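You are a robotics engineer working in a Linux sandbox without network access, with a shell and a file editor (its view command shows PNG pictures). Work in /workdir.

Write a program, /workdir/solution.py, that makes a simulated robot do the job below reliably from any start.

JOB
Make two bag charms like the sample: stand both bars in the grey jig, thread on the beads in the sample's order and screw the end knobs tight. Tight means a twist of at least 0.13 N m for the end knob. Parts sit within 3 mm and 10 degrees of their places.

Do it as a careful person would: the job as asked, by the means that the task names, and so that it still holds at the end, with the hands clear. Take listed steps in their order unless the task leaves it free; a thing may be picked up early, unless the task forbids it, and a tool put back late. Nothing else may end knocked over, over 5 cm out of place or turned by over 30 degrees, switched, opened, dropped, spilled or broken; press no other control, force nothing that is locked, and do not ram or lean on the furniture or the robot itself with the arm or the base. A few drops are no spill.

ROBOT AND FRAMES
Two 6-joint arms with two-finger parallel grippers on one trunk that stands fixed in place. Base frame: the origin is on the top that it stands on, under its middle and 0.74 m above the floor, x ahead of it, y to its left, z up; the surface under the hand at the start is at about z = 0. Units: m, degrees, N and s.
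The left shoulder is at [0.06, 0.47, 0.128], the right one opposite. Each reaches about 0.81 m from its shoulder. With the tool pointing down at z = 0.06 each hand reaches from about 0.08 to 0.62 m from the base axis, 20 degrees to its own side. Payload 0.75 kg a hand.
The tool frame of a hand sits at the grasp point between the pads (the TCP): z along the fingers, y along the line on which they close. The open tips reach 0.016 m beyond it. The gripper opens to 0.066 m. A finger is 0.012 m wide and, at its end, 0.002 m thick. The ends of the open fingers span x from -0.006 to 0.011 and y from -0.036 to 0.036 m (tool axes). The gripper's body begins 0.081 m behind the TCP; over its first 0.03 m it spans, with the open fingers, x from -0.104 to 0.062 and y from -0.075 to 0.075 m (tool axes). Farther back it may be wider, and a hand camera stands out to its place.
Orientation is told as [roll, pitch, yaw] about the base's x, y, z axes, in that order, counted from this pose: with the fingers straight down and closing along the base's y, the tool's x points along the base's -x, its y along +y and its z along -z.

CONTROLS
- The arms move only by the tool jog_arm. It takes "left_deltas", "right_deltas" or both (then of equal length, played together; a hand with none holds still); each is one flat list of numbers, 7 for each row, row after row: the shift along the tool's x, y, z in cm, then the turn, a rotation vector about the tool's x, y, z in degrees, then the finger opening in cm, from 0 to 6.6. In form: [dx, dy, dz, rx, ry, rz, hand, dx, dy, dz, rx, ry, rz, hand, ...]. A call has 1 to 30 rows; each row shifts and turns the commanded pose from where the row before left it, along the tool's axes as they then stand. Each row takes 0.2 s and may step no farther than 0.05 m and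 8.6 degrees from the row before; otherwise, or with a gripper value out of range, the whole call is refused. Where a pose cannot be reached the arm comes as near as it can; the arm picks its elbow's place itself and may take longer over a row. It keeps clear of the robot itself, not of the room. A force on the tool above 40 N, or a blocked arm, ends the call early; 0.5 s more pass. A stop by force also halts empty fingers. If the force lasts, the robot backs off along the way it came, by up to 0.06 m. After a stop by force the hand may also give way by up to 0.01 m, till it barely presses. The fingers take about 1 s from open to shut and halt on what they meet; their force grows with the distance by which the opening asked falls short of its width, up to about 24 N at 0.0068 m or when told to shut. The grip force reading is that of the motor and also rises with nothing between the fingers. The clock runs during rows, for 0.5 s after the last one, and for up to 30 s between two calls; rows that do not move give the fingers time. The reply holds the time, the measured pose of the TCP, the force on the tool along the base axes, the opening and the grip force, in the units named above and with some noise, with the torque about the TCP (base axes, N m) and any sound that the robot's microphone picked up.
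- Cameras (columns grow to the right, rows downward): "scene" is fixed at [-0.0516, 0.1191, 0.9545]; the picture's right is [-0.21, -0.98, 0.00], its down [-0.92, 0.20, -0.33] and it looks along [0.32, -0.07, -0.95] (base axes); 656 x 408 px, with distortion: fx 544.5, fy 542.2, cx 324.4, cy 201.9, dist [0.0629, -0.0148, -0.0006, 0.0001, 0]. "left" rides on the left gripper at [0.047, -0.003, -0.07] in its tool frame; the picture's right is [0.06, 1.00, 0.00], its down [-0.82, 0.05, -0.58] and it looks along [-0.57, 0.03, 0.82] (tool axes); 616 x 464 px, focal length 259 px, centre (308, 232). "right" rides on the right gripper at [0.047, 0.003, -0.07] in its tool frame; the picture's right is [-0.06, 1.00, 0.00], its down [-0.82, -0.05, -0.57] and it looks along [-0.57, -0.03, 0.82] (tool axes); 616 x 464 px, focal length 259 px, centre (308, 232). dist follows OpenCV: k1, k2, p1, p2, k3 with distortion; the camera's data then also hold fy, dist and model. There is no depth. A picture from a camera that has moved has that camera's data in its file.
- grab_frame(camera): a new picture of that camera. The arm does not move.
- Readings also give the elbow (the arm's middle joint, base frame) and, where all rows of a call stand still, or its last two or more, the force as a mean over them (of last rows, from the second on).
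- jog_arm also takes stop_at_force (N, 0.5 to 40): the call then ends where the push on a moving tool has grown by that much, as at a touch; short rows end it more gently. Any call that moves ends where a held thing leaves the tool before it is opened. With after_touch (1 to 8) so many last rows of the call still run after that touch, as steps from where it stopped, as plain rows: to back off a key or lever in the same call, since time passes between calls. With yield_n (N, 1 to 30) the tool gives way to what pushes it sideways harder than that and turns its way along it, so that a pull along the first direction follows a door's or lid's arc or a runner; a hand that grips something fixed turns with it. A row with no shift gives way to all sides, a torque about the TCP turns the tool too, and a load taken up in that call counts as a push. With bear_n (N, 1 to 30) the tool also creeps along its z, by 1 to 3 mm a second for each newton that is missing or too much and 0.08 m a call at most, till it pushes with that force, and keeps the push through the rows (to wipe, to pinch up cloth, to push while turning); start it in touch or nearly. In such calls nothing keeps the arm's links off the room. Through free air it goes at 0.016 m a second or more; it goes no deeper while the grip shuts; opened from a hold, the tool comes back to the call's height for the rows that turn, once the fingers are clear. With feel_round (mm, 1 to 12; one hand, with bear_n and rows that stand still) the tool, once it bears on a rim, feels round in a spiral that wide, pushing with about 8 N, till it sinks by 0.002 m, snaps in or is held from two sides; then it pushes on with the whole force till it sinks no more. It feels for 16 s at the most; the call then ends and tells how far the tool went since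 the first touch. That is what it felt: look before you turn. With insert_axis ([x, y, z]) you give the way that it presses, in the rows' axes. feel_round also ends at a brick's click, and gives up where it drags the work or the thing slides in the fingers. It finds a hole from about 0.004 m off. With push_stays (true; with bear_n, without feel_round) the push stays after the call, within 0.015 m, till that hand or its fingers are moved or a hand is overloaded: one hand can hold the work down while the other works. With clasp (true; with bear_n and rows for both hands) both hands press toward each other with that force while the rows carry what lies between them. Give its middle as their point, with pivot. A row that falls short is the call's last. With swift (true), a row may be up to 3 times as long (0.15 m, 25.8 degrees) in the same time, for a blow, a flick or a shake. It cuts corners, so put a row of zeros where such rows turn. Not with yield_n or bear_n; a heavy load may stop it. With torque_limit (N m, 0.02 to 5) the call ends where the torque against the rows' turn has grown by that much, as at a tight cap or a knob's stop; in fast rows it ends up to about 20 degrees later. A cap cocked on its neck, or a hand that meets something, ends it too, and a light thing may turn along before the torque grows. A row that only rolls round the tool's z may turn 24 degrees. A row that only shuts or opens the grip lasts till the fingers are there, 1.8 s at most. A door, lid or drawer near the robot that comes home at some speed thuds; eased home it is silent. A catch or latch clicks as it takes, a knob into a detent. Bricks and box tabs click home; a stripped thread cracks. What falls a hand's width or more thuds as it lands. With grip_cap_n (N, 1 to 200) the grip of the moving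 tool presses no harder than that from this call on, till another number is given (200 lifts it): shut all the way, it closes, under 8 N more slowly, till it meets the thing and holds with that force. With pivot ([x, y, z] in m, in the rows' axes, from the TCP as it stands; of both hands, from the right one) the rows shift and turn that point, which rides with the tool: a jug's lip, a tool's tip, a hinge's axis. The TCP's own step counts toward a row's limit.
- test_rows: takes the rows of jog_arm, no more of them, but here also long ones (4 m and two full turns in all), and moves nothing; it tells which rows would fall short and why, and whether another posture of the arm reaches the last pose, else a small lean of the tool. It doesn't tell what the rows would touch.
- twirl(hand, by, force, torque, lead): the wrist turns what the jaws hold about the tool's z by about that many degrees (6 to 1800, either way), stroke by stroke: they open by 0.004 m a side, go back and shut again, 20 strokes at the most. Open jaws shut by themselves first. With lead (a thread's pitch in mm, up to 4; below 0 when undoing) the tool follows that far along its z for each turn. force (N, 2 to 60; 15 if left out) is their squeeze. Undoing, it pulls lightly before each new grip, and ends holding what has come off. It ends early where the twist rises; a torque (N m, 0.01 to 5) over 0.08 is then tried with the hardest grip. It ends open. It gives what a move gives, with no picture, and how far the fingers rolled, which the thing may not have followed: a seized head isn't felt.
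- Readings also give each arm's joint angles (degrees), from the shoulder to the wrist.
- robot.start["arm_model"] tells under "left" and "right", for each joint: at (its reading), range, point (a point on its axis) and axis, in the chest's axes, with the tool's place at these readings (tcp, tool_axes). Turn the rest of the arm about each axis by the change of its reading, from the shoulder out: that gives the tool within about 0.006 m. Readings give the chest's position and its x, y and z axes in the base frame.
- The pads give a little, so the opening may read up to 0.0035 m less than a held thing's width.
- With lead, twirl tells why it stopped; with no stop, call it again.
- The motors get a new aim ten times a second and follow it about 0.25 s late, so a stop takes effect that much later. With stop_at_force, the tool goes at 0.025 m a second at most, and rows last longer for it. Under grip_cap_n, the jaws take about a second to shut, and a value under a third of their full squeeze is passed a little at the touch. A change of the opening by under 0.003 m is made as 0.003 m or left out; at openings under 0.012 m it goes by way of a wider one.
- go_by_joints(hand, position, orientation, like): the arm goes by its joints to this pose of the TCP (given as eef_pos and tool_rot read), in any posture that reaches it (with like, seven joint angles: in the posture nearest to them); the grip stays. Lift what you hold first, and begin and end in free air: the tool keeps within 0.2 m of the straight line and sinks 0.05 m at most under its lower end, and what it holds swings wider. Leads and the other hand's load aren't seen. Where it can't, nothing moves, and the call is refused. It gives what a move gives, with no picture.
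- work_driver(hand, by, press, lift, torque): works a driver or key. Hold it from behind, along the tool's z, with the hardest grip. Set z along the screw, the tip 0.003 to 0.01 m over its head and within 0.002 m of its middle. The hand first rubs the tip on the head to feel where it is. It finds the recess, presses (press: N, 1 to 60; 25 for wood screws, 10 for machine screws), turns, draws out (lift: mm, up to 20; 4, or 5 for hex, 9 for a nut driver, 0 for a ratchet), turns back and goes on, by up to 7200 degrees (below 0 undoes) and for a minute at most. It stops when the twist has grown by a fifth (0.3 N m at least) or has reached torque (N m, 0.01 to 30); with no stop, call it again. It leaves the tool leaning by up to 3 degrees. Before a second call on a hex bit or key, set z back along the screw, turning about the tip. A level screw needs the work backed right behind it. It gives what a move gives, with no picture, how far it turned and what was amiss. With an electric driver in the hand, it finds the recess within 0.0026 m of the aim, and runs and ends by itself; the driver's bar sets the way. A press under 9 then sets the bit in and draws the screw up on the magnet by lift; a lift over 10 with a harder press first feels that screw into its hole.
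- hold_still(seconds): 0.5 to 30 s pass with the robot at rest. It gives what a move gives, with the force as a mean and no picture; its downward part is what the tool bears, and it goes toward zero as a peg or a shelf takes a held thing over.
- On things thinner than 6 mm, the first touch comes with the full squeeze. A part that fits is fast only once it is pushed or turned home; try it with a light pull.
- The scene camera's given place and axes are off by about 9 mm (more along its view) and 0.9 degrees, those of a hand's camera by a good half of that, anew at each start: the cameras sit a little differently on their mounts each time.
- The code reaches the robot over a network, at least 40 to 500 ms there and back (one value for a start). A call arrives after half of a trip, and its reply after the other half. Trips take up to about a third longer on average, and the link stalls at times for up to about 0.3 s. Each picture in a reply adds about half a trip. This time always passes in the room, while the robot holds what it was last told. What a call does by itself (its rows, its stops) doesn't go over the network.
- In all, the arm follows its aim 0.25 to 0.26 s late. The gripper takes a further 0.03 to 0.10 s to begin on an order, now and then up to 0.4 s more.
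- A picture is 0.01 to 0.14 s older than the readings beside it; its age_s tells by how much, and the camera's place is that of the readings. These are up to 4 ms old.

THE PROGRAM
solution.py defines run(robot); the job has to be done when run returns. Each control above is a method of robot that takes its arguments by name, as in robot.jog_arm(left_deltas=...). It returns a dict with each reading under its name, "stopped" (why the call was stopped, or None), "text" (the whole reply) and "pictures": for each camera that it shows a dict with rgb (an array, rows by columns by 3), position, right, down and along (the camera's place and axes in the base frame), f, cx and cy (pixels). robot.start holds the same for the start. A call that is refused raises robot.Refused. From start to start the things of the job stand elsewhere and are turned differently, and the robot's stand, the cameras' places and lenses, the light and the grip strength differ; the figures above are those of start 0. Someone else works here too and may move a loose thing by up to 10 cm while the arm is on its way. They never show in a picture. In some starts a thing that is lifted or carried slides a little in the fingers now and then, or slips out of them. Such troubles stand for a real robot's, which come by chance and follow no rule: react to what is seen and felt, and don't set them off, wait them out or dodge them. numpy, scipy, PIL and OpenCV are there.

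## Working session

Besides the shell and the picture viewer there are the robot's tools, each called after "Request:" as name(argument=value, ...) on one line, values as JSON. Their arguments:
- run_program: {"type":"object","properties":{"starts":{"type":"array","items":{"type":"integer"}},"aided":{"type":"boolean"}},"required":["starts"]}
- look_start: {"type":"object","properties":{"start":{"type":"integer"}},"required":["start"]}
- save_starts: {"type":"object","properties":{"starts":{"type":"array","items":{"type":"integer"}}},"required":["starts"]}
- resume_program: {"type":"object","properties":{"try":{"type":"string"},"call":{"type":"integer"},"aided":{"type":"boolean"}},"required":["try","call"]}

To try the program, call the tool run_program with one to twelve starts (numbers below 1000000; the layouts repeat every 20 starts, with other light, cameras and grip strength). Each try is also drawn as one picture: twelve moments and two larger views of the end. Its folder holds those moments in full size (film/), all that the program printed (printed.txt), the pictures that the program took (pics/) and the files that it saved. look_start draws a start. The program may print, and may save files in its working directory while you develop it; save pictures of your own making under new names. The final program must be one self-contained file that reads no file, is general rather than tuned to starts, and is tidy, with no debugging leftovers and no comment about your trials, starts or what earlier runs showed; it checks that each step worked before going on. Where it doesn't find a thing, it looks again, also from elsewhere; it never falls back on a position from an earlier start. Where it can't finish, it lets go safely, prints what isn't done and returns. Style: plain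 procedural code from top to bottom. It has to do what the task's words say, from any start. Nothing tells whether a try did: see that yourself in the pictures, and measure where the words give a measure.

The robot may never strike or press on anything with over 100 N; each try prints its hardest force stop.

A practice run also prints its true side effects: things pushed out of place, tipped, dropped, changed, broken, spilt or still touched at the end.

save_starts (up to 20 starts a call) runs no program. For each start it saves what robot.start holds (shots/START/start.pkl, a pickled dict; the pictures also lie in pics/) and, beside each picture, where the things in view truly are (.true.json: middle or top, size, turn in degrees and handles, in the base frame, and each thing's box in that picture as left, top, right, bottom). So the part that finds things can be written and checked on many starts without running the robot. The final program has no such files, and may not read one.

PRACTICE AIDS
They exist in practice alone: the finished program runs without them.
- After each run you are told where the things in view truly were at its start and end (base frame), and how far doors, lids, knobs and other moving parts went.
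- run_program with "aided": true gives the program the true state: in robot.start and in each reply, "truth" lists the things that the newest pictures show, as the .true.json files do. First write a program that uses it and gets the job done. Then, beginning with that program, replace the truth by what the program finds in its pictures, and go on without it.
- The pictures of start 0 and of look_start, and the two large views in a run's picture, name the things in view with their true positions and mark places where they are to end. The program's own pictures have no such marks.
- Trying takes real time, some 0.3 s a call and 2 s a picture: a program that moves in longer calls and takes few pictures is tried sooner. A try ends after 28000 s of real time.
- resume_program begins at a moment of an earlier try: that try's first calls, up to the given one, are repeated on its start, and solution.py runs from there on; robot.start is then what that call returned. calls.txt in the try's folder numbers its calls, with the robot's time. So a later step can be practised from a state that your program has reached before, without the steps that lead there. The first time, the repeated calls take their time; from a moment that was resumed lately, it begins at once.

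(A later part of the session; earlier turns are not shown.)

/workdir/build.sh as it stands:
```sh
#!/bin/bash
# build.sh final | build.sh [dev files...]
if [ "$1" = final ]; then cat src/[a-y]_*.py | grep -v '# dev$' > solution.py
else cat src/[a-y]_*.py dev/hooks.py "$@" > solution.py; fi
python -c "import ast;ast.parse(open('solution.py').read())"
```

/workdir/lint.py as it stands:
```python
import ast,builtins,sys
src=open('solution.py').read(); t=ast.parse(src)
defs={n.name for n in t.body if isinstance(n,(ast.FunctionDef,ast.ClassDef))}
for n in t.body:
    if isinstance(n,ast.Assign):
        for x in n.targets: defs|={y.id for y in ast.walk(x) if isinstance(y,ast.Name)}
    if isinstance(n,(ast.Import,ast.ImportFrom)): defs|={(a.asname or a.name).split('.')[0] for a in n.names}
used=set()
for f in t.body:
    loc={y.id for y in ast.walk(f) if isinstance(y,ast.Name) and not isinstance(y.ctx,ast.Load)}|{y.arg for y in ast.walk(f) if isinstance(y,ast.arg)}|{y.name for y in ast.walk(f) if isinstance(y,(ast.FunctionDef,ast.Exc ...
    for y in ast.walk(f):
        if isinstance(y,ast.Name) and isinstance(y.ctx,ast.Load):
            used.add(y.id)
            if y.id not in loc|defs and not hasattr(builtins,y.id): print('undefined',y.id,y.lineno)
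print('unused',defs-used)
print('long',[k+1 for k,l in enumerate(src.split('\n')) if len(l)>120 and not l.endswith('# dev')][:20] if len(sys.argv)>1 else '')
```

Request:
run_program(starts=[132,133,134,135,136,137,138,139,145,146,150,151])

```text
start 132: the program ran to its end; ended at 1343 s after 1003 calls; force stops 0; side effects: none; picture: runs/092_start132/film.png
truly, at the start (base frame, m): beading jig middle [0.159, -0.142, 0.012], turned -95.0 degrees; charm bar middle [0.302, -0.057, 0.055], turned -73.0 degrees; teal bead middle [0.246, 0.192, 0.011], turned 72.0 degrees; white bead middle [0.221, 0.109, 0.009], turned 72.0 degrees; pink bead middle [0.159, 0.219, 0.012], turned 72.0 degrees; yellow bead middle [0.133, 0.137, 0.009], turned 72.0 degrees; blue bead middle [0.146, 0.178, 0.011], turned 72.0 degrees; charm bar middle [0.317, -0.105, 0.055], turned -73.0 degrees; teal bead middle [0.216, 0.246, 0.011], turned 72.0 degrees; white bead middle [0.19, 0.164, 0.009], turned 72.0 degrees; pink bead middle [0.177, 0.123, 0.012], turned 72.0 degrees; yellow bead middle [0.172, 0.26, 0.009], turned 72.0 degrees; blue bead middle [0.234, 0.151, 0.011], turned 72.0 degrees; end knob middle [0.247, -0.172, 0.008], turned 104.0 degrees; end knob middle [0.2, -0.29, 0.008], turned 171.0 degrees; bar holder middle [0.309, -0.081, 0.011], turned -73.0 degrees
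truly, at the end (base frame, m): beading jig middle [0.159, -0.142, 0.012], turned -95.0 degrees; charm bar middle [0.162, -0.107, 0.057], turned -98.0 degrees; teal bead middle [0.163, -0.107, 0.04], turned 105.0 degrees; white bead middle [0.156, -0.177, 0.052], turned 119.0 degrees; pink bead middle [0.162, -0.108, 0.065], turned 31.0 degrees; yellow bead middle [0.156, -0.177, 0.078], turned 107.0 degrees; blue bead middle [0.155, -0.177, 0.089], turned 84.0 degrees; charm bar middle [0.156, -0.177, 0.057], turned -98.0 degrees; teal bead middle [0.156, -0.177, 0.04], turned 86.0 degrees; white bead middle [0.162, -0.107, 0.052], turned 52.0 degrees; pink bead middle [0.156, -0.177, 0.065], turned 106.0 degrees; yellow bead middle [0.162, -0.107, 0.078], turned 40.0 degrees; blue bead middle [0.162, -0.107, 0.089], turned 32.0 degrees; end knob middle [0.156, -0.177, 0.104], turned 71.0 degrees; end knob middle [0.162, -0.107, 0.104], turned 20.0 degrees; rack side middle [0.312, -0.455, 0.085], turned -90.0 degrees
Charm 1 is done.
Charm 2 is done.
[166 218s v50]   held SLID 0.42 c1.00 s0.79 w 15.6 [ 5.53  0.   14.66]
[170 224s v51]   held SLID 0.85 c1.00 s0.81 w 15.4 [ 0.38 -0.59  7.81]
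[218 271s v62]   held SLID 0.62 c1.00 s0.83 w 15.6 [ 4.63  0.   15.5 ]
3 events; ['turned 2349 [16, 4, 8, 6]', 'turned 2800 [10, 10, 17, 12, 4, 13, 11, 7, 13]', 'turned 1221 [-1, 3, 0]', 'turned 2833 [0, 15, 14, 10, 5, 4, 10, 4, 10, 13, 8, 9, 10, 14]']

start 133: the program ran to its end; ended at 1092 s after 830 calls; force stops 0; side effects: none; picture: runs/092_start133/film.png
truly, at the start (base frame, m): beading jig middle [0.245, -0.017, 0.012], turned 177.0 degrees; charm bar middle [0.351, -0.183, 0.055], turned -66.0 degrees; teal bead middle [0.289, 0.223, 0.011], turned 127.0 degrees; white bead middle [0.341, 0.154, 0.009], turned 127.0 degrees; pink bead middle [0.215, 0.168, 0.012], turned 127.0 degrees; yellow bead middle [0.267, 0.099, 0.009], turned 127.0 degrees; blue bead middle [0.241, 0.133, 0.011], turned 127.0 degrees; charm bar middle [0.372, -0.228, 0.055], turned -66.0 degrees; teal bead middle [0.226, 0.23, 0.011], turned 127.0 degrees; white bead middle [0.278, 0.161, 0.009], turned 127.0 degrees; pink bead middle [0.304, 0.127, 0.012], turned 127.0 degrees; yellow bead middle [0.189, 0.202, 0.009], turned 127.0 degrees; blue bead middle [0.315, 0.189, 0.011], turned 127.0 degrees; end knob middle [0.161, -0.094, 0.008], turned 157.0 degrees; end knob middle [0.261, -0.288, 0.008], turned 169.0 degrees; sample charm middle [0.395, -0.066, 0.075], turned -119.0 degrees
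truly, at the end (base frame, m): beading jig middle [0.245, -0.017, 0.012], turned 176.0 degrees; charm bar middle [0.21, -0.015, 0.057], turned -6.0 degrees; teal bead middle [0.209, -0.015, 0.04], turned 91.0 degrees; white bead middle [0.21, -0.015, 0.052], turned 110.0 degrees; pink bead middle [0.21, -0.015, 0.065], turned 134.0 degrees; yellow bead middle [0.209, -0.015, 0.078], turned 57.0 degrees; blue bead middle [0.209, -0.015, 0.089], turned 99.0 degrees; charm bar middle [0.28, -0.019, 0.057], turned -6.0 degrees; teal bead middle [0.28, -0.02, 0.04], turned 116.0 degrees; white bead middle [0.279, -0.019, 0.052], turned 125.0 degrees; pink bead middle [0.28, -0.019, 0.065], turned 164.0 degrees; yellow bead middle [0.279, -0.019, 0.078], turned 112.0 degrees; blue bead middle [0.28, -0.02, 0.089], turned 89.0 degrees; end knob middle [0.28, -0.019, 0.104], turned -150.0 degrees; end knob middle [0.21, -0.015, 0.104], turned -158.0 degrees; rack side middle [0.312, -0.455, 0.085], turned -90.0 degrees
Charm 1 is done.
Charm 2 is done.
[401 446s v99] NOT PICKED knob
1 events; ['turned 2600 [13, 17, 6, 11, 0, 9, 15, 6, 16]', 'turned 2543 [16, 7, 13, 16, 16, 13, 3, 14]']

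start 134: the program ran to its end; ended at 1115 s after 815 calls; force stops 0; side effects: none; picture: runs/092_start134/film.png
truly, at the start (base frame, m): beading jig middle [0.168, -0.04, 0.012], turned -30.0 degrees; charm bar middle [0.224, -0.159, 0.055], turned -57.0 degrees; teal bead middle [0.46, 0.189, 0.011], turned 85.0 degrees; white bead middle [0.452, 0.103, 0.009], turned 85.0 degrees; pink bead middle [0.368, 0.197, 0.012], turned 85.0 degrees; yellow bead middle [0.36, 0.112, 0.009], turned 85.0 degrees; blue bead middle [0.364, 0.155, 0.011], turned 85.0 degrees; charm bar middle [0.251, -0.201, 0.055], turned -57.0 degrees; teal bead middle [0.418, 0.236, 0.011], turned 85.0 degrees; white bead middle [0.41, 0.15, 0.009], turned 85.0 degrees; pink bead middle [0.406, 0.108, 0.012], turned 85.0 degrees; yellow bead middle [0.372, 0.24, 0.009], turned 85.0 degrees; blue bead middle [0.456, 0.146, 0.011], turned 85.0 degrees; end knob middle [0.383, -0.104, 0.008], turned 164.0 degrees; end knob middle [0.306, -0.316, 0.008], turned 171.0 degrees; sample charm middle [0.469, -0.054, 0.075], turned -124.0 degrees
truly, at the end (base frame, m): beading jig middle [0.168, -0.04, 0.012], turned -30.0 degrees; charm bar middle [0.138, -0.022, 0.057], turned 148.0 degrees; teal bead middle [0.138, -0.022, 0.04], turned 47.0 degrees; white bead middle [0.197, -0.058, 0.052], turned 65.0 degrees; pink bead middle [0.198, -0.057, 0.065], turned 59.0 degrees; yellow bead middle [0.138, -0.022, 0.078], turned 62.0 degrees; blue bead middle [0.138, -0.023, 0.089], turned 27.0 degrees; charm bar middle [0.198, -0.057, 0.057], turned -33.0 degrees; teal bead middle [0.198, -0.058, 0.04], turned 97.0 degrees; white bead middle [0.138, -0.023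, 0.052], turned 59.0 degrees; pink bead middle [0.137, -0.023, 0.065], turned 27.0 degrees; yellow bead middle [0.198, -0.057, 0.078], turned 30.0 degrees; blue bead middle [0.198, -0.058, 0.089], turned 41.0 degrees; end knob middle [0.198, -0.057, 0.104], turned -37.0 degrees; end knob middle [0.138, -0.022, 0.104], turned -66.0 degrees; rack side middle [0.312, -0.455, 0.085], turned -90.0 degrees
Charm 1 is done.
Charm 2 is done.
[188 251s v54]   held SLID 0.61 c1.00 s0.72 w 18.0 [ 0.25  0.   10.71]
[359 418s v90]   held SLID 0.96 c0.99 s0.71 w 15.1 [ 0.18  0.   13.53]
2 events; ['turned 2608 [20, 20, 11, 11, 19, 14, 11, 12, 13]', 'turned 2555 [5, 12, 19, 17, 16, 9, 9, 19]']

start 135: the program ran to its end; ended at 1248 s after 864 calls; force stops 0; side effects: none; picture: runs/092_start135/film.png
truly, at the start (base frame, m): beading jig middle [0.206, -0.055, 0.012], turned -160.0 degrees; charm bar middle [0.175, -0.171, 0.055], turned -122.0 degrees; teal bead middle [0.246, 0.179, 0.011], turned 117.0 degrees; white bead middle [0.285, 0.102, 0.009], turned 117.0 degrees; pink bead middle [0.164, 0.137, 0.012], turned 117.0 degrees; yellow bead middle [0.203, 0.061, 0.009], turned 117.0 degrees; blue bead middle [0.183, 0.099, 0.011], turned 117.0 degrees; charm bar middle [0.148, -0.214, 0.055], turned -122.0 degrees; teal bead middle [0.185, 0.196, 0.011], turned 117.0 degrees; white bead middle [0.224, 0.12, 0.009], turned 117.0 degrees; pink bead middle [0.244, 0.081, 0.012], turned 117.0 degrees; yellow bead middle [0.144, 0.176, 0.009], turned 117.0 degrees; blue bead middle [0.265, 0.141, 0.011], turned 117.0 degrees; end knob middle [0.246, -0.198, 0.008], turned -50.0 degrees; end knob middle [0.326, -0.271, 0.008], turned 51.0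 degrees; sample charm middle [0.402, -0.021, 0.075], turned -126.0 degrees
truly, at the end (base frame, m): beading jig middle [0.206, -0.055, 0.012], turned -160.0 degrees; charm bar middle [0.239, -0.043, 0.057], turned -162.0 degrees; teal bead middle [0.239, -0.043, 0.04], turned 88.0 degrees; white bead middle [0.239, -0.043, 0.052], turned 69.0 degrees; pink bead middle [0.239, -0.042, 0.065], turned 87.0 degrees; yellow bead middle [0.174, -0.067, 0.078], turned 95.0 degrees; blue bead middle [0.239, -0.043, 0.089], turned 105.0 degrees; charm bar middle [0.173, -0.067, 0.057], turned -162.0 degrees; teal bead middle [0.174, -0.066, 0.04], turned 100.0 degrees; white bead middle [0.174, -0.068, 0.052], turned -151.0 degrees; pink bead middle [0.174, -0.067, 0.065], turned 93.0 degrees; yellow bead middle [0.239, -0.042, 0.078], turned 105.0 degrees; blue bead middle [0.173, -0.067, 0.089], turned 72.0 degrees; end knob middle [0.173, -0.067, 0.104], turned -86.0 degrees; end knob middle [0.239, -0.043, 0.104], turned 3.0 degrees; rack side middle [0.312, -0.455, 0.085], turned -90.0 degrees
Charm 1 is done.
Charm 2 is done.
0 events; ['turned 2637 [9, 12, 10, 15, 15, 18, 12, 10, 7, 14]', 'turned 2698 [14, 11, 16, 15, 11, 16, 10, 11, 10, 8, 16]']

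start 136: the program ran to its end; ended at 1127 s after 774 calls; force stops 0; side effects: none; picture: runs/092_start136/film.png
truly, at the start (base frame, m): beading jig middle [0.165, -0.053, 0.012], turned 26.0 degrees; teal bead middle [0.248, 0.149, 0.011], turned 58.0 degrees; white bead middle [0.203, 0.076, 0.009], turned 58.0 degrees; pink bead middle [0.17, 0.197, 0.012], turned 58.0 degrees; yellow bead middle [0.125, 0.125, 0.009], turned 58.0 degrees; blue bead middle [0.148, 0.161, 0.011], turned 58.0 degrees; charm bar middle [0.139, -0.204, 0.055], turned -101.0 degrees; teal bead middle [0.232, 0.21, 0.011], turned 58.0 degrees; white bead middle [0.187, 0.137, 0.009], turned 58.0 degrees; pink bead middle [0.164, 0.1, 0.012], turned 58.0 degrees; yellow bead middle [0.193, 0.234, 0.009], turned 58.0 degrees; blue bead middle [0.226, 0.112, 0.011], turned 58.0 degrees; end knob middle [0.247, -0.163, 0.008], turned 55.0 degrees; end knob middle [0.248, -0.292, 0.008], turned -85.0 degrees; sample charm middle [0.409, -0.093, 0.075], turned -59.0 degrees; purple bead middle [0.271, 0.185, 0.011], turned 58.0 degrees
truly, at the end (base frame, m): beading jig middle [0.165, -0.053, 0.012], turned 25.0 degrees; charm bar middle [0.196, -0.038, 0.057], turned -157.0 degrees; teal bead middle [0.196, -0.038, 0.04], turned 89.0 degrees; white bead middle [0.196, -0.038, 0.052], turned 122.0 degrees; pink bead middle [0.196, -0.038, 0.065], turned 83.0 degrees; yellow bead middle [0.133, -0.068, 0.078], turned 45.0 degrees; blue bead middle [0.133, -0.067, 0.089], turned 43.0 degrees; charm bar middle [0.133, -0.068, 0.057], turned -157.0 degrees; teal bead middle [0.133, -0.068, 0.04], turned 75.0 degrees; white bead middle [0.133, -0.067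, 0.052], turned 60.0 degrees; pink bead middle [0.133, -0.068, 0.065], turned 30.0 degrees; yellow bead middle [0.197, -0.038, 0.078], turned 34.0 degrees; blue bead middle [0.196, -0.038, 0.089], turned 37.0 degrees; end knob middle [0.196, -0.038, 0.104], turned 30.0 degrees; end knob middle [0.133, -0.068, 0.104], turned -106.0 degrees; rack side middle [0.262, -0.455, 0.085], turned -90.0 degrees
Charm 1 is done.
Charm 2 is done.
[262 345s v71]   held SLID 0.73 c0.81 s0.69 w 13.5 [ 0.96  0.   11.44]
1 events; ['turned 2607 [14, 11, 18, 17, 12, 10, 11, 8, 14]', 'turned 2501 [11, 17, 15, 13, 6, 14, 13]']

start 137: the program ran to its end; ended at 1152 s after 808 calls; force stops 0; side effects: none; picture: runs/092_start137/film.png
truly, at the start (base frame, m): beading jig middle [0.201, -0.018, 0.012], turned -175.0 degrees; charm bar middle [0.275, -0.114, 0.055], turned -73.0 degrees; teal bead middle [0.357, 0.29, 0.011], turned 113.0 degrees; white bead middle [0.391, 0.211, 0.009], turned 113.0 degrees; pink bead middle [0.272, 0.253, 0.012], turned 113.0 degrees; yellow bead middle [0.306, 0.174, 0.009], turned 113.0 degrees; blue bead middle [0.289, 0.214, 0.011], turned 113.0 degrees; charm bar middle [0.29, -0.161, 0.055], turned -73.0 degrees; teal bead middle [0.297, 0.311, 0.011], turned 113.0 degrees; white bead middle [0.332, 0.232, 0.009], turned 113.0 degrees; pink bead middle [0.349, 0.193, 0.012], turned 113.0 degrees; yellow bead middle [0.255, 0.293, 0.009], turned 113.0 degrees; blue bead middle [0.374, 0.25, 0.011], turned 113.0 degrees; end knob middle [0.383, -0.102, 0.008], turned 97.0 degrees; end knob middle [0.211, -0.131, 0.008], turned 79.0 degrees; sample charm middle [0.368, -0.004, 0.075], turned -78.0 degrees
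truly, at the end (base frame, m): beading jig middle [0.201, -0.018, 0.012], turned -175.0 degrees; charm bar middle [0.236, -0.015, 0.057], turned -178.0 degrees; teal bead middle [0.166, -0.021, 0.04], turned 61.0 degrees; white bead middle [0.165, -0.021, 0.052], turned 51.0 degrees; pink bead middle [0.165, -0.021, 0.065], turned 83.0 degrees; yellow bead middle [0.236, -0.014, 0.078], turned 60.0 degrees; blue bead middle [0.236, -0.014, 0.089], turned 73.0 degrees; charm bar middle [0.166, -0.021, 0.057], turned -178.0 degrees; teal bead middle [0.236, -0.015, 0.04], turned 106.0 degrees; white bead middle [0.237, -0.015, 0.052], turned 78.0 degrees; pink bead middle [0.237, -0.015, 0.065], turned 35.0 degrees; yellow bead middle [0.166, -0.021, 0.078], turned 28.0 degrees; blue bead middle [0.166, -0.021, 0.089], turned 34.0 degrees; end knob middle [0.236, -0.015, 0.104], turned 171.0 degrees; end knob middle [0.166, -0.021, 0.104], turned 77.0 degrees; rack side middle [0.312, -0.405, 0.085], turned -90.0 degrees
Charm 1 is done.
Charm 2 is done.
0 events; ['turned 2510 [20, 17, 20, 14, 16, 20, 16]', 'turned 2506 [14, 14, 18, 17, 9, 18, 13]']

start 138: the program ran to its end; ended at 1141 s after 838 calls; force stops 0; side effects: none; picture: runs/092_start138/film.png
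truly, at the start (base frame, m): beading jig middle [0.291, -0.018, 0.012], turned -105.0 degrees; charm bar middle [0.308, -0.186, 0.055], turned -78.0 degrees; teal bead middle [0.27, 0.211, 0.011], turned 67.0 degrees; white bead middle [0.237, 0.131, 0.009], turned 67.0 degrees; pink bead middle [0.185, 0.246, 0.012], turned 67.0 degrees; yellow bead middle [0.152, 0.167, 0.009], turned 67.0 degrees; blue bead middle [0.169, 0.206, 0.011], turned 67.0 degrees; charm bar middle [0.319, -0.235, 0.055], turned -78.0 degrees; teal bead middle [0.244, 0.268, 0.011], turned 67.0 degrees; white bead middle [0.211, 0.189, 0.009], turned 67.0 degrees; pink bead middle [0.194, 0.149, 0.012], turned 67.0 degrees; yellow bead middle [0.202, 0.286, 0.009], turned 67.0 degrees; blue bead middle [0.253, 0.171, 0.011], turned 67.0 degrees; end knob middle [0.173, -0.094, 0.008], turned -87.0 degrees; end knob middle [0.036, -0.264, 0.008], turned -16.0 degrees; rack side middle [0.262, -0.455, 0.085], turned -90.0 degrees
truly, at the end (base frame, m): beading jig middle [0.291, -0.018, 0.012], turned -105.0 degrees; charm bar middle [0.3, 0.016, 0.057], turned -107.0 degrees; teal bead middle [0.3, 0.016, 0.04], turned 74.0 degrees; white bead middle [0.281, -0.052, 0.052], turned 116.0 degrees; pink bead middle [0.282, -0.052, 0.065], turned 68.0 degrees; yellow bead middle [0.3, 0.016, 0.078], turned 68.0 degrees; blue bead middle [0.282, -0.052, 0.089], turned 53.0 degrees; charm bar middle [0.282, -0.052, 0.057], turned -107.0 degrees; teal bead middle [0.282, -0.052, 0.04], turned 91.0 degrees; white bead middle [0.3, 0.016, 0.052], turned 91.0 degrees; pink bead middle [0.3, 0.016, 0.065], turned 88.0 degrees; yellow bead middle [0.281, -0.052, 0.078], turned 41.0 degrees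; blue bead middle [0.3, 0.017, 0.089], turned 41.0 degrees; end knob middle [0.3, 0.016, 0.104], turned -89.0 degrees; end knob middle [0.282, -0.052, 0.104], turned -110.0 degrees; rack side middle [0.262, -0.455, 0.085], turned -90.0 degrees
Charm 1 is done.
Charm 2 is done.
[319 380s v81] NOT PICKED pink
1 events; ['turned 2363 [12, 4, 3, 9]', 'turned 2822 [13, 16, 10, 7, 12, 13, 10, 17]', 'turned 2510 [11, 18, 12, 11, 17, 15, 14]']

start 139: the program ran to its end; ended at 284 s after 165 calls; force stops 0; side effects: none; picture: runs/092_start139/film.png
truly, at the start (base frame, m): beading jig middle [0.237, -0.041, 0.012], turned 122.0 degrees; charm bar middle [0.246, -0.213, 0.055], turned -98.0 degrees; teal bead middle [0.245, 0.196, 0.011], turned 88.0 degrees; white bead middle [0.242, 0.11, 0.009], turned 88.0 degrees; pink bead middle [0.153, 0.199, 0.012], turned 88.0 degrees; yellow bead middle [0.151, 0.113, 0.009], turned 88.0 degrees; blue bead middle [0.152, 0.156, 0.011], turned 88.0 degrees; charm bar middle [0.239, -0.263, 0.055], turned -98.0 degrees; teal bead middle [0.2, 0.24, 0.011], turned 88.0 degrees; white bead middle [0.198, 0.154, 0.009], turned 88.0 degrees; pink bead middle [0.197, 0.111, 0.012], turned 88.0 degrees; yellow bead middle [0.154, 0.241, 0.009], turned 88.0 degrees; blue bead middle [0.244, 0.153, 0.011], turned 88.0 degrees; end knob middle [0.288, -0.15, 0.008], turned -26.0 degrees; end knob middle [0.327, -0.283, 0.008], turned -123.0 degrees; sample charm middle [0.454, -0.013, 0.075], turned -98.0 degrees
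truly, at the end (base frame, m): beading jig middle [0.237, -0.041, 0.012], turned 122.0 degrees; charm bar middle [0.284, 0.035, 0.005], turned -36.0 degrees; teal bead middle [0.245, 0.196, 0.011], turned 88.0 degrees; white bead middle [0.242, 0.11, 0.009], turned 88.0 degrees; pink bead middle [0.153, 0.199, 0.012], turned 88.0 degrees; yellow bead middle [0.151, 0.113, 0.009], turned 88.0 degrees; blue bead middle [0.152, 0.156, 0.011], turned 88.0 degrees; charm bar middle [0.219, -0.012, 0.057], turned -58.0 degrees; teal bead middle [0.2, 0.24, 0.011], turned 88.0 degrees; white bead middle [0.198, 0.154, 0.009], turned 88.0 degrees; pink bead middle [0.197, 0.111, 0.012], turned 88.0 degrees; yellow bead middle [0.154, 0.241, 0.009], turned 88.0 degrees; blue bead middle [0.244, 0.153, 0.011], turned 88.0 degrees; end knob middle [0.288, -0.15, 0.008], turned -26.0 degrees; end knob middle [0.327, -0.283, 0.008], turned -123.0 degrees; rack side middle [0.312, -0.455, 0.085], turned -90.0 degrees
Trying again, as a bar has slipped out of the right hand.
Trying again, as the fingers have not closed on a bar.
Trying again, as the fingers have not closed on a bar.
Trying again, as the fingers have not closed on a bar.
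Trying again, as the fingers have not closed on a bar.
Trying again, as the fingers have not closed on a bar.
Stopped, as the fingers have not closed on a bar.
Charm 1 is not done: its bar does not stand in the jig, it lacks beads, it has no tight knob.
Charm 2 is not done: it lacks beads, it has no tight knob.
[72 158s v29] TROUBLE move_bar a bar has slipped out of the right hand
[110 209s v36] TROUBLE move_bar the fingers have not closed on a bar [
[120 222s v38] TROUBLE move_bar the fingers have not closed on a bar [
[130 234s v40] TROUBLE move_bar the fingers have not closed on a bar [
[140 247s v42] TROUBLE move_bar the fingers have not closed on a bar [
7 events; []

start 145: the program ran to its end; ended at 966 s after 773 calls; force stops 0; side effects: none; picture: runs/092_start145/film.png
truly, at the start (base frame, m): beading jig middle [0.159, -0.07, 0.012], turned -74.0 degrees; charm bar middle [0.27, -0.13, 0.055], turned -108.0 degrees; teal bead middle [0.307, 0.182, 0.011], turned 105.0 degrees; white bead middle [0.33, 0.099, 0.009], turned 105.0 degrees; pink bead middle [0.219, 0.158, 0.012], turned 105.0 degrees; yellow bead middle [0.241, 0.075, 0.009], turned 105.0 degrees; blue bead middle [0.23, 0.117, 0.011], turned 105.0 degrees; charm bar middle [0.255, -0.178, 0.055], turned -108.0 degrees; teal bead middle [0.252, 0.212, 0.011], turned 105.0 degrees; white bead middle [0.274, 0.129, 0.009], turned 105.0 degrees; pink bead middle [0.286, 0.087, 0.012], turned 105.0 degrees; yellow bead middle [0.207, 0.2, 0.009], turned 105.0 degrees; blue bead middle [0.319, 0.141, 0.011], turned 105.0 degrees; end knob middle [0.456, -0.053, 0.008], turned 30.0 degrees; end knob middle [0.391, -0.187, 0.008], turned -110.0 degrees; sample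 charm middle [0.385, -0.046, 0.075], turned -81.0 degrees
truly, at the end (base frame, m): beading jig middle [0.159, -0.07, 0.012], turned -74.0 degrees; charm bar middle [0.149, -0.036, 0.057], turned -76.0 degrees; teal bead middle [0.15, -0.036, 0.04], turned 70.0 degrees; white bead middle [0.149, -0.036, 0.052], turned 57.0 degrees; pink bead middle [0.149, -0.036, 0.065], turned 90.0 degrees; yellow bead middle [0.168, -0.103, 0.078], turned 72.0 degrees; blue bead middle [0.149, -0.036, 0.089], turned 83.0 degrees; charm bar middle [0.169, -0.103, 0.057], turned -76.0 degrees; teal bead middle [0.169, -0.103, 0.04], turned 110.0 degrees; white bead middle [0.168, -0.103, 0.052], turned 94.0 degrees; pink bead middle [0.169, -0.104, 0.065], turned 41.0 degrees; yellow bead middle [0.149, -0.036, 0.078], turned 77.0 degrees; blue bead middle [0.169, -0.103, 0.089], turned 60.0 degrees; end knob middle [0.149, -0.036, 0.104], turned 60.0 degrees; end knob middle [0.169, -0.103, 0.104], turned -123.0 degrees; rack side middle [0.312, -0.455, 0.085], turned -90.0 degrees
Charm 1 is done.
Charm 2 is done.
[369 380s v92] NOT PICKED blue
1 events; ['turned 2509 [17, 10, 15, 20, 13, 14, 18]', 'turned 2483 [16, 19, 16, 15, 17, 23, 21]']

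start 146: the program ran to its end; ended at 1074 s after 817 calls; force stops 0; side effects: none; picture: runs/092_start146/film.png
truly, at the start (base frame, m): beading jig middle [0.2, -0.014, 0.012], turned 117.0 degrees; charm bar middle [0.166, -0.137, 0.055], turned -99.0 degrees; teal bead middle [0.436, 0.14, 0.011], turned 76.0 degrees; white bead middle [0.416, 0.056, 0.009], turned 76.0 degrees; pink bead middle [0.346, 0.162, 0.012], turned 76.0 degrees; yellow bead middle [0.326, 0.078, 0.009], turned 76.0 degrees; blue bead middle [0.336, 0.12, 0.011], turned 76.0 degrees; charm bar middle [0.158, -0.186, 0.055], turned -99.0 degrees; teal bead middle [0.401, 0.193, 0.011], turned 76.0 degrees; white bead middle [0.381, 0.109, 0.009], turned 76.0 degrees; pink bead middle [0.371, 0.067, 0.012], turned 76.0 degrees; yellow bead middle [0.357, 0.203, 0.009], turned 76.0 degrees; blue bead middle [0.426, 0.098, 0.011], turned 76.0 degrees; end knob middle [0.39, -0.151, 0.008], turned 60.0 degrees; end knob middle [0.287, -0.186, 0.008], turned -125.0 degrees; red bead middle [0.391, 0.151, 0.012], turned 76.0 degrees
truly, at the end (base frame, m): beading jig middle [0.2, -0.014, 0.012], turned 117.0 degrees; charm bar middle [0.184, 0.018, 0.057], turned -65.0 degrees; teal bead middle [0.216, -0.045, 0.04], turned 67.0 degrees; white bead middle [0.184, 0.017, 0.052], turned 131.0 degrees; pink bead middle [0.184, 0.017, 0.065], turned 50.0 degrees; yellow bead middle [0.215, -0.045, 0.078], turned 65.0 degrees; blue bead middle [0.216, -0.045, 0.089], turned 55.0 degrees; charm bar middle [0.216, -0.045, 0.057], turned -65.0 degrees; teal bead middle [0.183, 0.017, 0.04], turned 75.0 degrees; white bead middle [0.215, -0.045, 0.052],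 turned 99.0 degrees; pink bead middle [0.216, -0.045, 0.065], turned 37.0 degrees; yellow bead middle [0.184, 0.017, 0.078], turned 32.0 degrees; blue bead middle [0.184, 0.017, 0.089], turned 43.0 degrees; end knob middle [0.184, 0.018, 0.104], turned 96.0 degrees; end knob middle [0.216, -0.045, 0.104], turned -156.0 degrees; rack side middle [0.312, -0.455, 0.085], turned -90.0 degrees
Charm 1 is done.
Charm 2 is done.
0 events; ['turned 2543 [13, 19, 20, 9, 10, 20, 12, 14]', 'turned 1660 [1, -2, 0]', 'turned 2509 [4, 14, 11, 14, 10, 15, 19]']

start 150: the program ran to its end; ended at 1160 s after 816 calls; force stops 0; side effects: none; picture: runs/092_start150/film.png
truly, at the start (base frame, m): beading jig middle [0.175, -0.042, 0.012], turned -76.0 degrees; charm bar middle [0.192, -0.162, 0.055], turned -79.0 degrees; teal bead middle [0.219, 0.236, 0.011], turned 95.0 degrees; white bead middle [0.226, 0.151, 0.009], turned 95.0 degrees; pink bead middle [0.127, 0.228, 0.012], turned 95.0 degrees; yellow bead middle [0.135, 0.143, 0.009], turned 95.0 degrees; blue bead middle [0.131, 0.186, 0.011], turned 95.0 degrees; charm bar middle [0.201, -0.211, 0.055], turned -79.0 degrees; teal bead middle [0.17, 0.275, 0.011], turned 95.0 degrees; white bead middle [0.177, 0.19, 0.009], turned 95.0 degrees; pink bead middle [0.181, 0.147, 0.012], turned 95.0 degrees; yellow bead middle [0.124, 0.271, 0.009], turned 95.0 degrees; blue bead middle [0.223, 0.193, 0.011], turned 95.0 degrees; end knob middle [0.278, -0.16, 0.008], turned 114.0 degrees; end knob middle [0.281, -0.218, 0.008], turned 6.0 degrees; rack side middle [0.262, -0.455, 0.085], turned -90.0 degrees
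truly, at the end (base frame, m): beading jig middle [0.175, -0.042, 0.012], turned -76.0 degrees; charm bar middle [0.166, -0.008, 0.057], turned -78.0 degrees; teal bead middle [0.167, -0.008, 0.04], turned 61.0 degrees; white bead middle [0.183, -0.076, 0.052], turned 103.0 degrees; pink bead middle [0.167, -0.009, 0.065], turned 42.0 degrees; yellow bead middle [0.184, -0.076, 0.078], turned 74.0 degrees; blue bead middle [0.183, -0.076, 0.089], turned 69.0 degrees; charm bar middle [0.183, -0.076, 0.057], turned -78.0 degrees; teal bead middle [0.183, -0.075, 0.04], turned 102.0 degrees; white bead middle [0.167, -0.008, 0.052], turned 87.0 degrees; pink bead middle [0.183, -0.076, 0.065], turned 73.0 degrees; yellow bead middle [0.166, -0.008, 0.078], turned 77.0 degrees; blue bead middle [0.167, -0.008, 0.089], turned 60.0 degrees; end knob middle [0.166, -0.008, 0.104], turned 167.0 degrees; end knob middle [0.183, -0.076, 0.104], turned -23.0 degrees; rack side middle [0.262, -0.455, 0.085], turned -90.0 degrees
Charm 1 is done.
Charm 2 is done.
0 events; ['turned 2540 [15, 20, 19, 20, 20, 14, 12, 16]', 'turned 2500 [12, 10, 14, 19, 8, 19, 22]']

start 151: the program ran to its end; ended at 1155 s after 887 calls; force stops 0; side effects: none; picture: runs/092_start151/film.png
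truly, at the start (base frame, m): beading jig middle [0.233, 0.047, 0.012], turned -34.0 degrees; charm bar middle [0.215, -0.09, 0.055], turned -74.0 degrees; teal bead middle [0.331, 0.303, 0.011], turned 80.0 degrees; white bead middle [0.316, 0.218, 0.009], turned 80.0 degrees; pink bead middle [0.241, 0.319, 0.012], turned 80.0 degrees; yellow bead middle [0.226, 0.235, 0.009], turned 80.0 degrees; blue bead middle [0.233, 0.277, 0.011], turned 80.0 degrees; charm bar middle [0.228, -0.138, 0.055], turned -74.0 degrees; teal bead middle [0.294, 0.354, 0.011], turned 80.0 degrees; white bead middle [0.279, 0.269, 0.009], turned 80.0 degrees; pink bead middle [0.271, 0.227, 0.012], turned 80.0 degrees; yellow bead middle [0.248, 0.362, 0.009], turned 80.0 degrees; blue bead middle [0.324, 0.261, 0.011], turned 80.0 degrees; end knob middle [0.362, 0.05, 0.008], turned 63.0 degrees; end knob middle [0.299, -0.194, 0.008], turned 66.0 degrees; rack side middle [0.312, -0.425, 0.085], turned -90.0 degrees
truly, at the end (base frame, m): beading jig middle [0.233, 0.046, 0.012], turned -35.0 degrees; charm bar middle [0.261, 0.027, 0.057], turned -37.0 degrees; teal bead middle [0.261, 0.026, 0.04], turned 83.0 degrees; white bead middle [0.261, 0.027, 0.052], turned 71.0 degrees; pink bead middle [0.204, 0.066, 0.065], turned 64.0 degrees; yellow bead middle [0.262, 0.026, 0.078], turned 74.0 degrees; blue bead middle [0.204, 0.067, 0.089], turned 26.0 degrees; charm bar middle [0.204, 0.066, 0.057], turned -37.0 degrees; teal bead middle [0.204, 0.067, 0.04], turned 13.0 degrees; white bead middle [0.204, 0.067, 0.052], turned 65.0 degrees; pink bead middle [0.261, 0.027, 0.065], turned 74.0 degrees; yellow bead middle [0.204, 0.067, 0.078], turned 4.0 degrees; blue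 bead middle [0.261, 0.026, 0.089], turned 26.0 degrees; end knob middle [0.261, 0.027, 0.104], turned -1.0 degrees; end knob middle [0.204, 0.066, 0.104], turned -100.0 degrees; rack side middle [0.312, -0.425, 0.085], turned -90.0 degrees
Charm 1 is done.
Charm 2 is done.
[176 255s v50] NOT PICKED pink
[338 403s v86] MISSED pink
2 events; ['turned 2512 [14, 9, 9, 12, 9, 12, 15]', 'turned 2754 [11, 10, 3, 9, 16, 18, 11, 6, 10, 11, 8, 14]']
```

```bash
cd /workdir; sed -n '/v2[5-9]\]\|v3[0-6]\]/p' runs/092_start139/log.txt | cut -c1-170 | head -32; grep -n "heard\|stopped" runs/092_start139/log.txt | cut -c1-200; cat src/g_bars.py | grep -v '# dev$'; python off.py 092_start139 3 0.62 27 28 29 30 31 33
```

```text
[56 123s v26] READINGS [-0.89 -0.25 -0.84  0.17] [ 50.63  -3.04 -67.57]
[56 123s v26] left dq [-0.2   0.38 -0.04 -0.04 -1.29  1.04] cam [-2.48 10.08  2.56] [-0.38 -0.13 -0.17] base [-5.78  2.28  2.28] [-0.4  -0.12  0.32]
[58 132s v27] white(242,114,9) pink(195,115,12) blue(242,157,11) yellow(149,115,9) white(196,158,9) teal(243,200,11) blue(150,159,11) red(197,201,12) purple(244,244,11) p
[59 136s v27] BAR PLAN cost 0.3 height 41 turn 0 lean 0
[61 142s v28] holder 0.97 [-0.14 -0.52  1.03 -0.    0.02  0.08] True
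[63 144s v29] holder 0.97 [-0.5  -0.02  0.3   0.    0.05 -0.03] True
[65 147s v29] bar grasp miss out/side/up [-0.3  -0.38  0.24] rot [-0.1  0.1  0.2] Fz 4.1 w 24.6
[67 150s v29] bar shut miss out/side/up [-1.89 -0.46  0.19] rot [-0.2  0.5  0.2] Fz -1.15 w 2.3
[72 158s v29] TROUBLE move_bar a bar has slipped out of the right hand [223.62 -23.68 123.32]
[74 161s v29] BAR PLAN cost 0.3 height 41 turn 0 lean 0
[76 164s v30] holder 0.98 [-0.31  0.49  0.56  0.   -0.1   0.23] True
[78 167s v31] holder 0.95 [ 0.23 -0.26 -0.01  0.   -0.04 -0.  ] True
[80 170s v31] bar grasp miss out/side/up [-0.16 -0.56 -0.63] rot [-0.1  0.1  0.1] Fz 4.0 w 23.9
[82 172s v31] bar shut miss out/side/up [-0.05 -0.76 -1.02] rot [-0.   0.   0.1] Fz -0.92 w 2.3
[87 179s v32]   jig 0.68 n52 [-1.11 -0.58  0.62 -0.   -0.01 -0.03]
[90 182s v33]   jig 0.68 n42 [-0.22  0.24  0.36 -0.   -0.03  0.04]
[95 189s v33]  in miss out/side/up [ 0.65 -0.23  0.86] rot [ 0.1 -0.3  0.1] Fz 4.0 w 2.3
[97 191s v33] bar in miss out/side/up [ 0.37 -0.43  1.4 ] rot [ 0.3 -0.  -0.1] Fz 4.5 w 2.3
[102 197s v34]   jig 0.73 n56 [ 0.32  0.26 -0.05 -0.   -0.01 -0.01]
[102 197s v34] BAR PLAN cost 0.3 height 41 turn 0 lean 0
[104 201s v35] holder 1.00 [ 0.17  0.05 -1.53  0.    0.04 -0.05] True
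[106 203s v36] holder 1.00 [-0.08 -0.43  0.09 -0.    0.05  0.02] False
[108 206s v36] bar grasp miss out/side/up [ 0.07 -0.48 -0.39] rot [ 0.3 -0.1 -0.1] Fz 4.3 w 24.4
[110 209s v36] bar shut miss out/side/up [-0.46 -0.27 -0.98] rot [ 0.2 -0.1 -0.1] Fz -2.5 w 0.0
[110 209s v36] TROUBLE move_bar the fingers have not closed on a bar [ 248.48 -210.23   62.46]
[112 212s v36] BAR PLAN cost 0.4 height 41 turn 0 lean 0
13:   [call 71 stopped: stopped in row 9 (right hand): the held thing left the tool; the commanded pose is now the measured one]


# ---------------------------------------------------------------- standing the bars

def turn_from_outward(arm, frame):
    return abs(wrap(heading(frame[:3, 1]) - np.pi / 2 - heading(frame[:3, 3] - arm.points[1])))


def find_holder_again(job, arm):
    job.holder = facing_like(locate(arm, find_holder, job.holder[:3, 3], "the bar holder"), job.holder)
    update_room(job)


def standing_plan(job, arm, held, spare=8 * MM):
    """The best way to stand a bar that is held like this in the farthest free slot, or None."""
    k = max((k for k, charm in enumerate(job.charms) if not charm.standing),
            key=lambda k: np.linalg.norm(jig_slot(job, k)[:3, 3] - arm.points[1]))
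    goals = {turn: jig_slot(job, k) @ flat_pose(0, 0, turn) @ inverse(held) for turn in (0, np.pi)}
    options = [SimpleNamespace(cost=0.2 * turn_from_outward(arm, goal), poses=[goal, shifted(goal, UP * 0.06)],
                               k=k, turn=turn) for turn, goal in goals.items()]
    return choose(arm, options, BAR_OPENING, "jig", spare=spare)


def drawing_plan(job, arm):
    """The best grip on a bar in the holder with which the hand also reaches the jig, or None.

    An upright hand whose pads lie along the tab is the most exact; a leaning one reaches farther.
    """
    grips = []
    for turn in np.arange(0, 360, 30) * DEG:
        for lean in np.array([0, 15, 30]) * DEG:
            for higher in (0, 1):
                grip = pose(UP * (BAR_GRIP + higher * 14 * MM), tool_axes(turn, lean))
                onward = standing_plan(job, arm, inverse(grip))
                if onward is not None:
                    grips.append((grip, onward.cost + 2 * higher + 4 * abs(np.sin(turn)) + 12 * lean))
    plans = []
    for k in np.flatnonzero(job.in_holder):
        options = [SimpleNamespace(cost=cost + 0.2 * turn_from_outward(arm, holder_slot(job, k) @ grip), k=k, grip=grip,
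                                   poses=[holder_slot(job, k) @ shifted(grip, UP * rise) for rise in (0, 0.06)])
                   for grip, cost in grips]
        plans.append(choose(arm, options, BAR_OPENING, ("waiting", k), "holder"))
    return cheapest(plans)


def take_bar(job, arm):
    """Draw a bar out of the holder. Gives its pose in the tool's frame."""
    if not any(job.in_holder):
        job.in_holder = [True, True]
    pick = drawing_plan(job, arm)
    if pick is None:
        find_holder_again(job, arm)
        find_jig_again(job, arm)
        raise Trouble("the hand cannot bring a bar from the holder to the jig")

    def over_bar(rise):
        return holder_slot(job, pick.k) @ shifted(pick.grip, UP * rise)

    arm.grip = BAR_OPENING
    travel(arm, raised(arm, over_bar(0), HOLDER_SIZE[2] + 120 * MM))
    for rise in (22 * MM, 5 * MM):
        view = look(arm)
        fit = refit_holder(view, job.holder)
        if fit.score < 0.7:
            find_holder_again(job, arm)
            raise Trouble("the bar holder has moved")
        job.holder = level(fit.pose, fit.pose[2, 3])
        move(arm, over_bar(rise))
    move(arm, over_bar(0))
    settle(arm, over_bar(0), 1.2 * MM, 4)
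    relax(arm)
    set_grip(arm, 0)
    if not LEAST_ON_A_BAR < arm.width < 6 * MM:
        job.in_holder[pick.k] = bar_shows(view, holder_slot(job, pick.k), 15 * MM)
        raise Trouble("the fingers have not closed on a bar")
    held = inverse(tool_pose(arm)) @ holder_slot(job, pick.k)
    held[1, 3] = 0
    arm.holding, arm.source = "bar", tool_pose(arm)
    job.in_holder[pick.k] = False
    update_room(job)
    step_through(arm, lambda rise: shifted(arm.source, UP * rise), (8 * MM, 20 * MM, 50 * MM))
    return held


def stand_bar(job, arm, gripped):
    """Put the held bar into a free slot of the jig. If it does not go in, it may lie farther along the pads."""
    for along in np.array([0, 0, 3.5, -3.5, 0, 6, -6]) * MM:
        held = gripped @ pose(np.cross(gripped[1, :3], UP) * along)
        put = standing_plan(job, arm, held) or standing_plan(job, arm, held, 2 * MM)
        if put is None:
            raise Trouble("the jig's slot is out of reach")

        def over_slot(rise):
            return jig_slot(job, put.k) @ flat_pose(0, 0, put.turn, rise) @ inverse(held)

        travel(arm, over_slot(60 * MM), 45 * MM)
        if not jig_in_place(job, look(arm)):
            find_jig_again(job, arm)
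            continue
        step_through(arm, over_slot, (35 * MM, 26 * MM))
        jig_in_place(job, look(arm))
        if seat_bar(arm, over_slot):
            break
        lift(arm, 25 * MM)
    else:
        raise Trouble("a bar does not go into its slot")
    relax(arm)
    set_grip(arm, BAR_OPENING)
    move(arm, over_slot(10 * MM))
    lift(arm, 0.14 - tool_pose(arm)[2, 3])
    check_bar(job, arm, put.k)


def check_bar(job, arm, k):
    """Give up unless the bar is seen to stand in its slot, from here or else from higher up."""
    job.charms[k].standing = True
    update_room(job)
    for again in (False, True):
        if again:
            find_jig_again(job, arm)
        view = look(arm)
        jig_in_place(job, view)
        if bar_shows(view, jig_slot(job, k), 15 * MM) and collar_shows(view, jig_slot(job, k)):
            return
    job.charms[k].standing = False
    raise Hopeless("a bar does not stand in the jig")


def seat_bar(arm, over_slot):
    """Lower the bar's tab into the slot, feeling round for it if it lands on the rim. Tells whether it is in."""
    try:
        step_through(arm, over_slot, np.array([22, 19, 17, 14, 11]) * MM)
        if miss_of(arm, over_slot(0))[2] > 13.5 * MM:
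            send_rows(arm, [np.zeros(6)] * 3, bear_n=4, feel_round=3, insert_axis=(-tool_pose(arm)[2, :3]).tolist())
            arm.lead = np.zeros(6)
        else:
            step_through(arm, over_slot, (5 * MM, -1 * MM))
    except Dropped:
        return True
    return miss_of(arm, over_slot(0))[2] < 7 * MM


def move_bar(job):
    arm = bring_out(job, job.right)
    stand_bar(job, arm, take_bar(job, arm))
```

View /workdir/v/a.png

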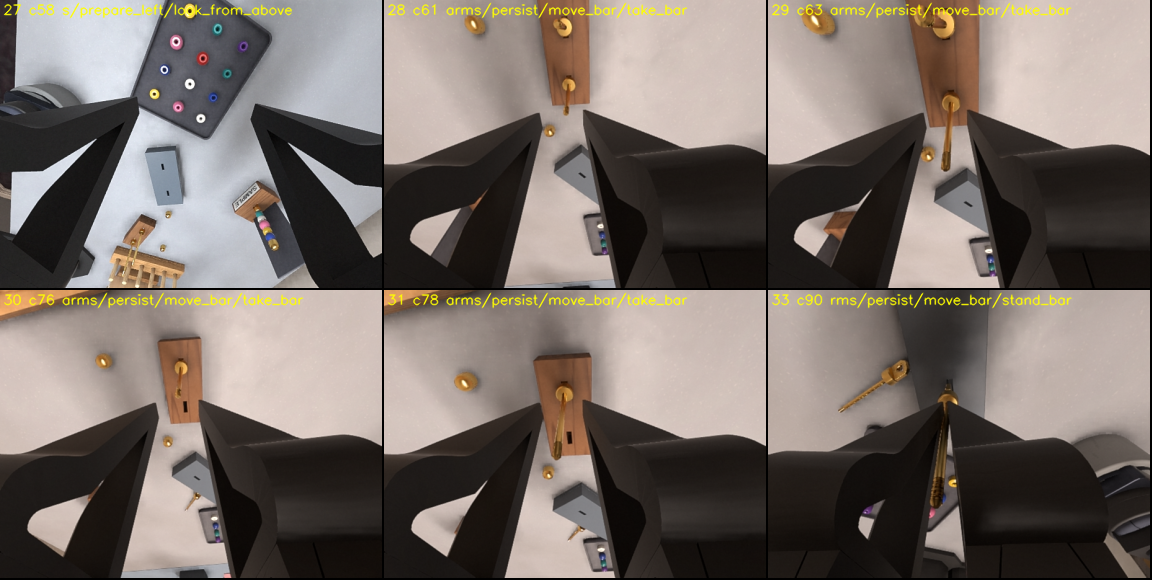

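```bash
cd /workdir && for s in 133 138 145 151; do echo "== $s"; grep -B9 "NOT PICKED" runs/092_start$s/log.txt | grep -v "  dz\|chose" | cut -c1-130 | tail -6; done; echo; grep -B4 MISSED runs/092_start151/log.txt | cut -c1-120; sed -n '/^def fetch/,/^def /p' src/h_right.py | grep -v '# dev$'
```

```text
== 133
[391 425s v97]  at -12.0 miss out/side/up [ 0.2  -0.08  2.24] rot [ 0.  -0.2 -0.1] Fz 5.2 w 15.4
[392 426s v97]  at -19.0 miss out/side/up [-0.32  0.22  0.74] rot [ 0.  -0.1 -0.1] Fz 4.0 w 15.4
[397 430s v98]   jig 0.84 n80 [-0.04  0.17 -0.24 -0.07  0.12  0.11]
[397 430s v98] THREADED blue 1.00
[401 446s v99]    knob fit 0.47 c0.00 s0.33 [-12.07   1.89   0.02] 
[401 446s v99] NOT PICKED knob
== 138
[309 370s v78]  at -19.0 miss out/side/up [-0.27  0.36  2.44] rot [-0.1  0.2  0. ] Fz 2.7 w 15.4
[314 374s v79]   jig 0.92 n80 [ 0.13  0.08 -0.08 -0.    0.02 -0.03]
[314 374s v79] THREADED white 1.00
[316 377s v80]    pink fit 1.00 c1.00 s0.87 [-6.22  3.77 -2.12] 
[318 379s v81]    pink fit 0.18 c0.00 s0.27 [-5.09 -3.97 -0.65] 
[319 380s v81] NOT PICKED pink
== 145
[361 373s v90]  at -12.0 miss out/side/up [-0.99 -0.27  0.37] rot [-0.   0.3 -0.2] Fz 0.4 w 15.2
[362 374s v90]  at -19.0 miss out/side/up [1.63 0.09 2.87] rot [-0.  -0.1 -0.1] Fz 4.5 w 15.2
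[367 378s v91]   jig 0.89 n85 [-0.   -0.56 -0.4   0.   -0.    0.09]
[367 378s v91] THREADED yellow 1.00
[369 380s v92]    blue fit 0.09 c0.00 s0.19 [11.96 -6.6   0.06] 
[369 380s v92] NOT PICKED blue
== 151
[168 248s v48]  at -12.0 miss out/side/up [ 0.39 -0.5   1.09] rot [-0.   0.2  0. ] Fz 2.9 w 15.3
[169 248s v48]  at -19.0 miss out/side/up [-0.06  0.27 -2.84] rot [ 0.1  0.1 -0.2] Fz 3.0 w 15.3
[174 252s v49]   jig 0.85 n72 [ 0.15 -0.04 -0.13 -0.    0.01 -0.02]
[174 252s v49] THREADED white 1.00
[176 255s v50]    pink fit 1.00 c0.36 s0.89 [ 0.28 -0.23  0.03] 
[176 255s v50] NOT PICKED pink

[335 400s v86]  at 5.0 miss out/side/up [-0.71  0.68  0.35] rot [ 0.   0.3 -0.2] Fz 4.8 w 17.7
[336 401s v86]  at 2.5 miss out/side/up [ 1.42 -0.69  0.41] rot [-0.1 -0.3  0.1] Fz 4.6 w 17.7
[337 402s v86]  at 0.0 miss out/side/up [ 1.2  -0.73  2.11] rot [-0.1 -0.3  0.1] Fz 8.3 w 17.7
[338 403s v86]  at -2.5 miss out/side/up [ 1.56 -0.03  4.32] rot [-0.1 -0.6  0.1] Fz 14.3 w 17.7
[338 403s v86] MISSED pink
def fetch(job, k, kind):
    """Take a thing of this kind with an arm that can bring it to this bar. Gives its pose in the tool's frame."""
    arms = [job.right, job.left] if kind == "knob" else [job.left, job.right]
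    near, given_up = np.array([0.28, arms[0].side * 0.2, 0]), []

    def best_plan():
        things = [thing for thing in job.loose if thing.kind == kind and apart(thing.pose[:3, 3], given_up, 10 * MM)]
        for arm in arms if things else []:
            leans = leans_at_bar(job, arm, k, kind)
            plan = cheapest(grasp_plan(arm, thing, leans, SQUEEZE * (kind in job.astray)) for thing in things)
            if plan is not None:
                return plan
        return None

    def plan_after(view):
        note_things(job, view)
        return best_plan()

    plan = best_plan()
    for _ in range(6):
        for arm in arms:
            if plan is None:
                bring_out(job, arm)
                arm.grip = OPEN
                plan = search(arm, plan_after, near)
        if plan is None:
            raise Trouble(f"no {name_of(kind)} is to be seen within reach")
        arm, thing = bring_out(job, plan.arm), plan.thing
        if kind in job.astray:
            upright = set_upright(job, arm, thing)
            plan = grasp_plan(arm, thing, leans_at_bar(job, arm, k, kind), SQUEEZE) if upright else None
            given_up += [thing] if plan is None else []
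        held = None if plan is None else pick_up(job, plan)
        if held is not None:
            return held
        forget(job, thing)
        near, plan = thing.pose[:3, 3], None
    raise Trouble(f"a {name_of(kind)} cannot be picked up")
```

```bash
cd /workdir && ./build.sh final && cmp solution.py final_v3.py && echo same && python lint.py 1; wc -l solution.py
```

```text
same
unused {'run'}
long []
1994 solution.py
```

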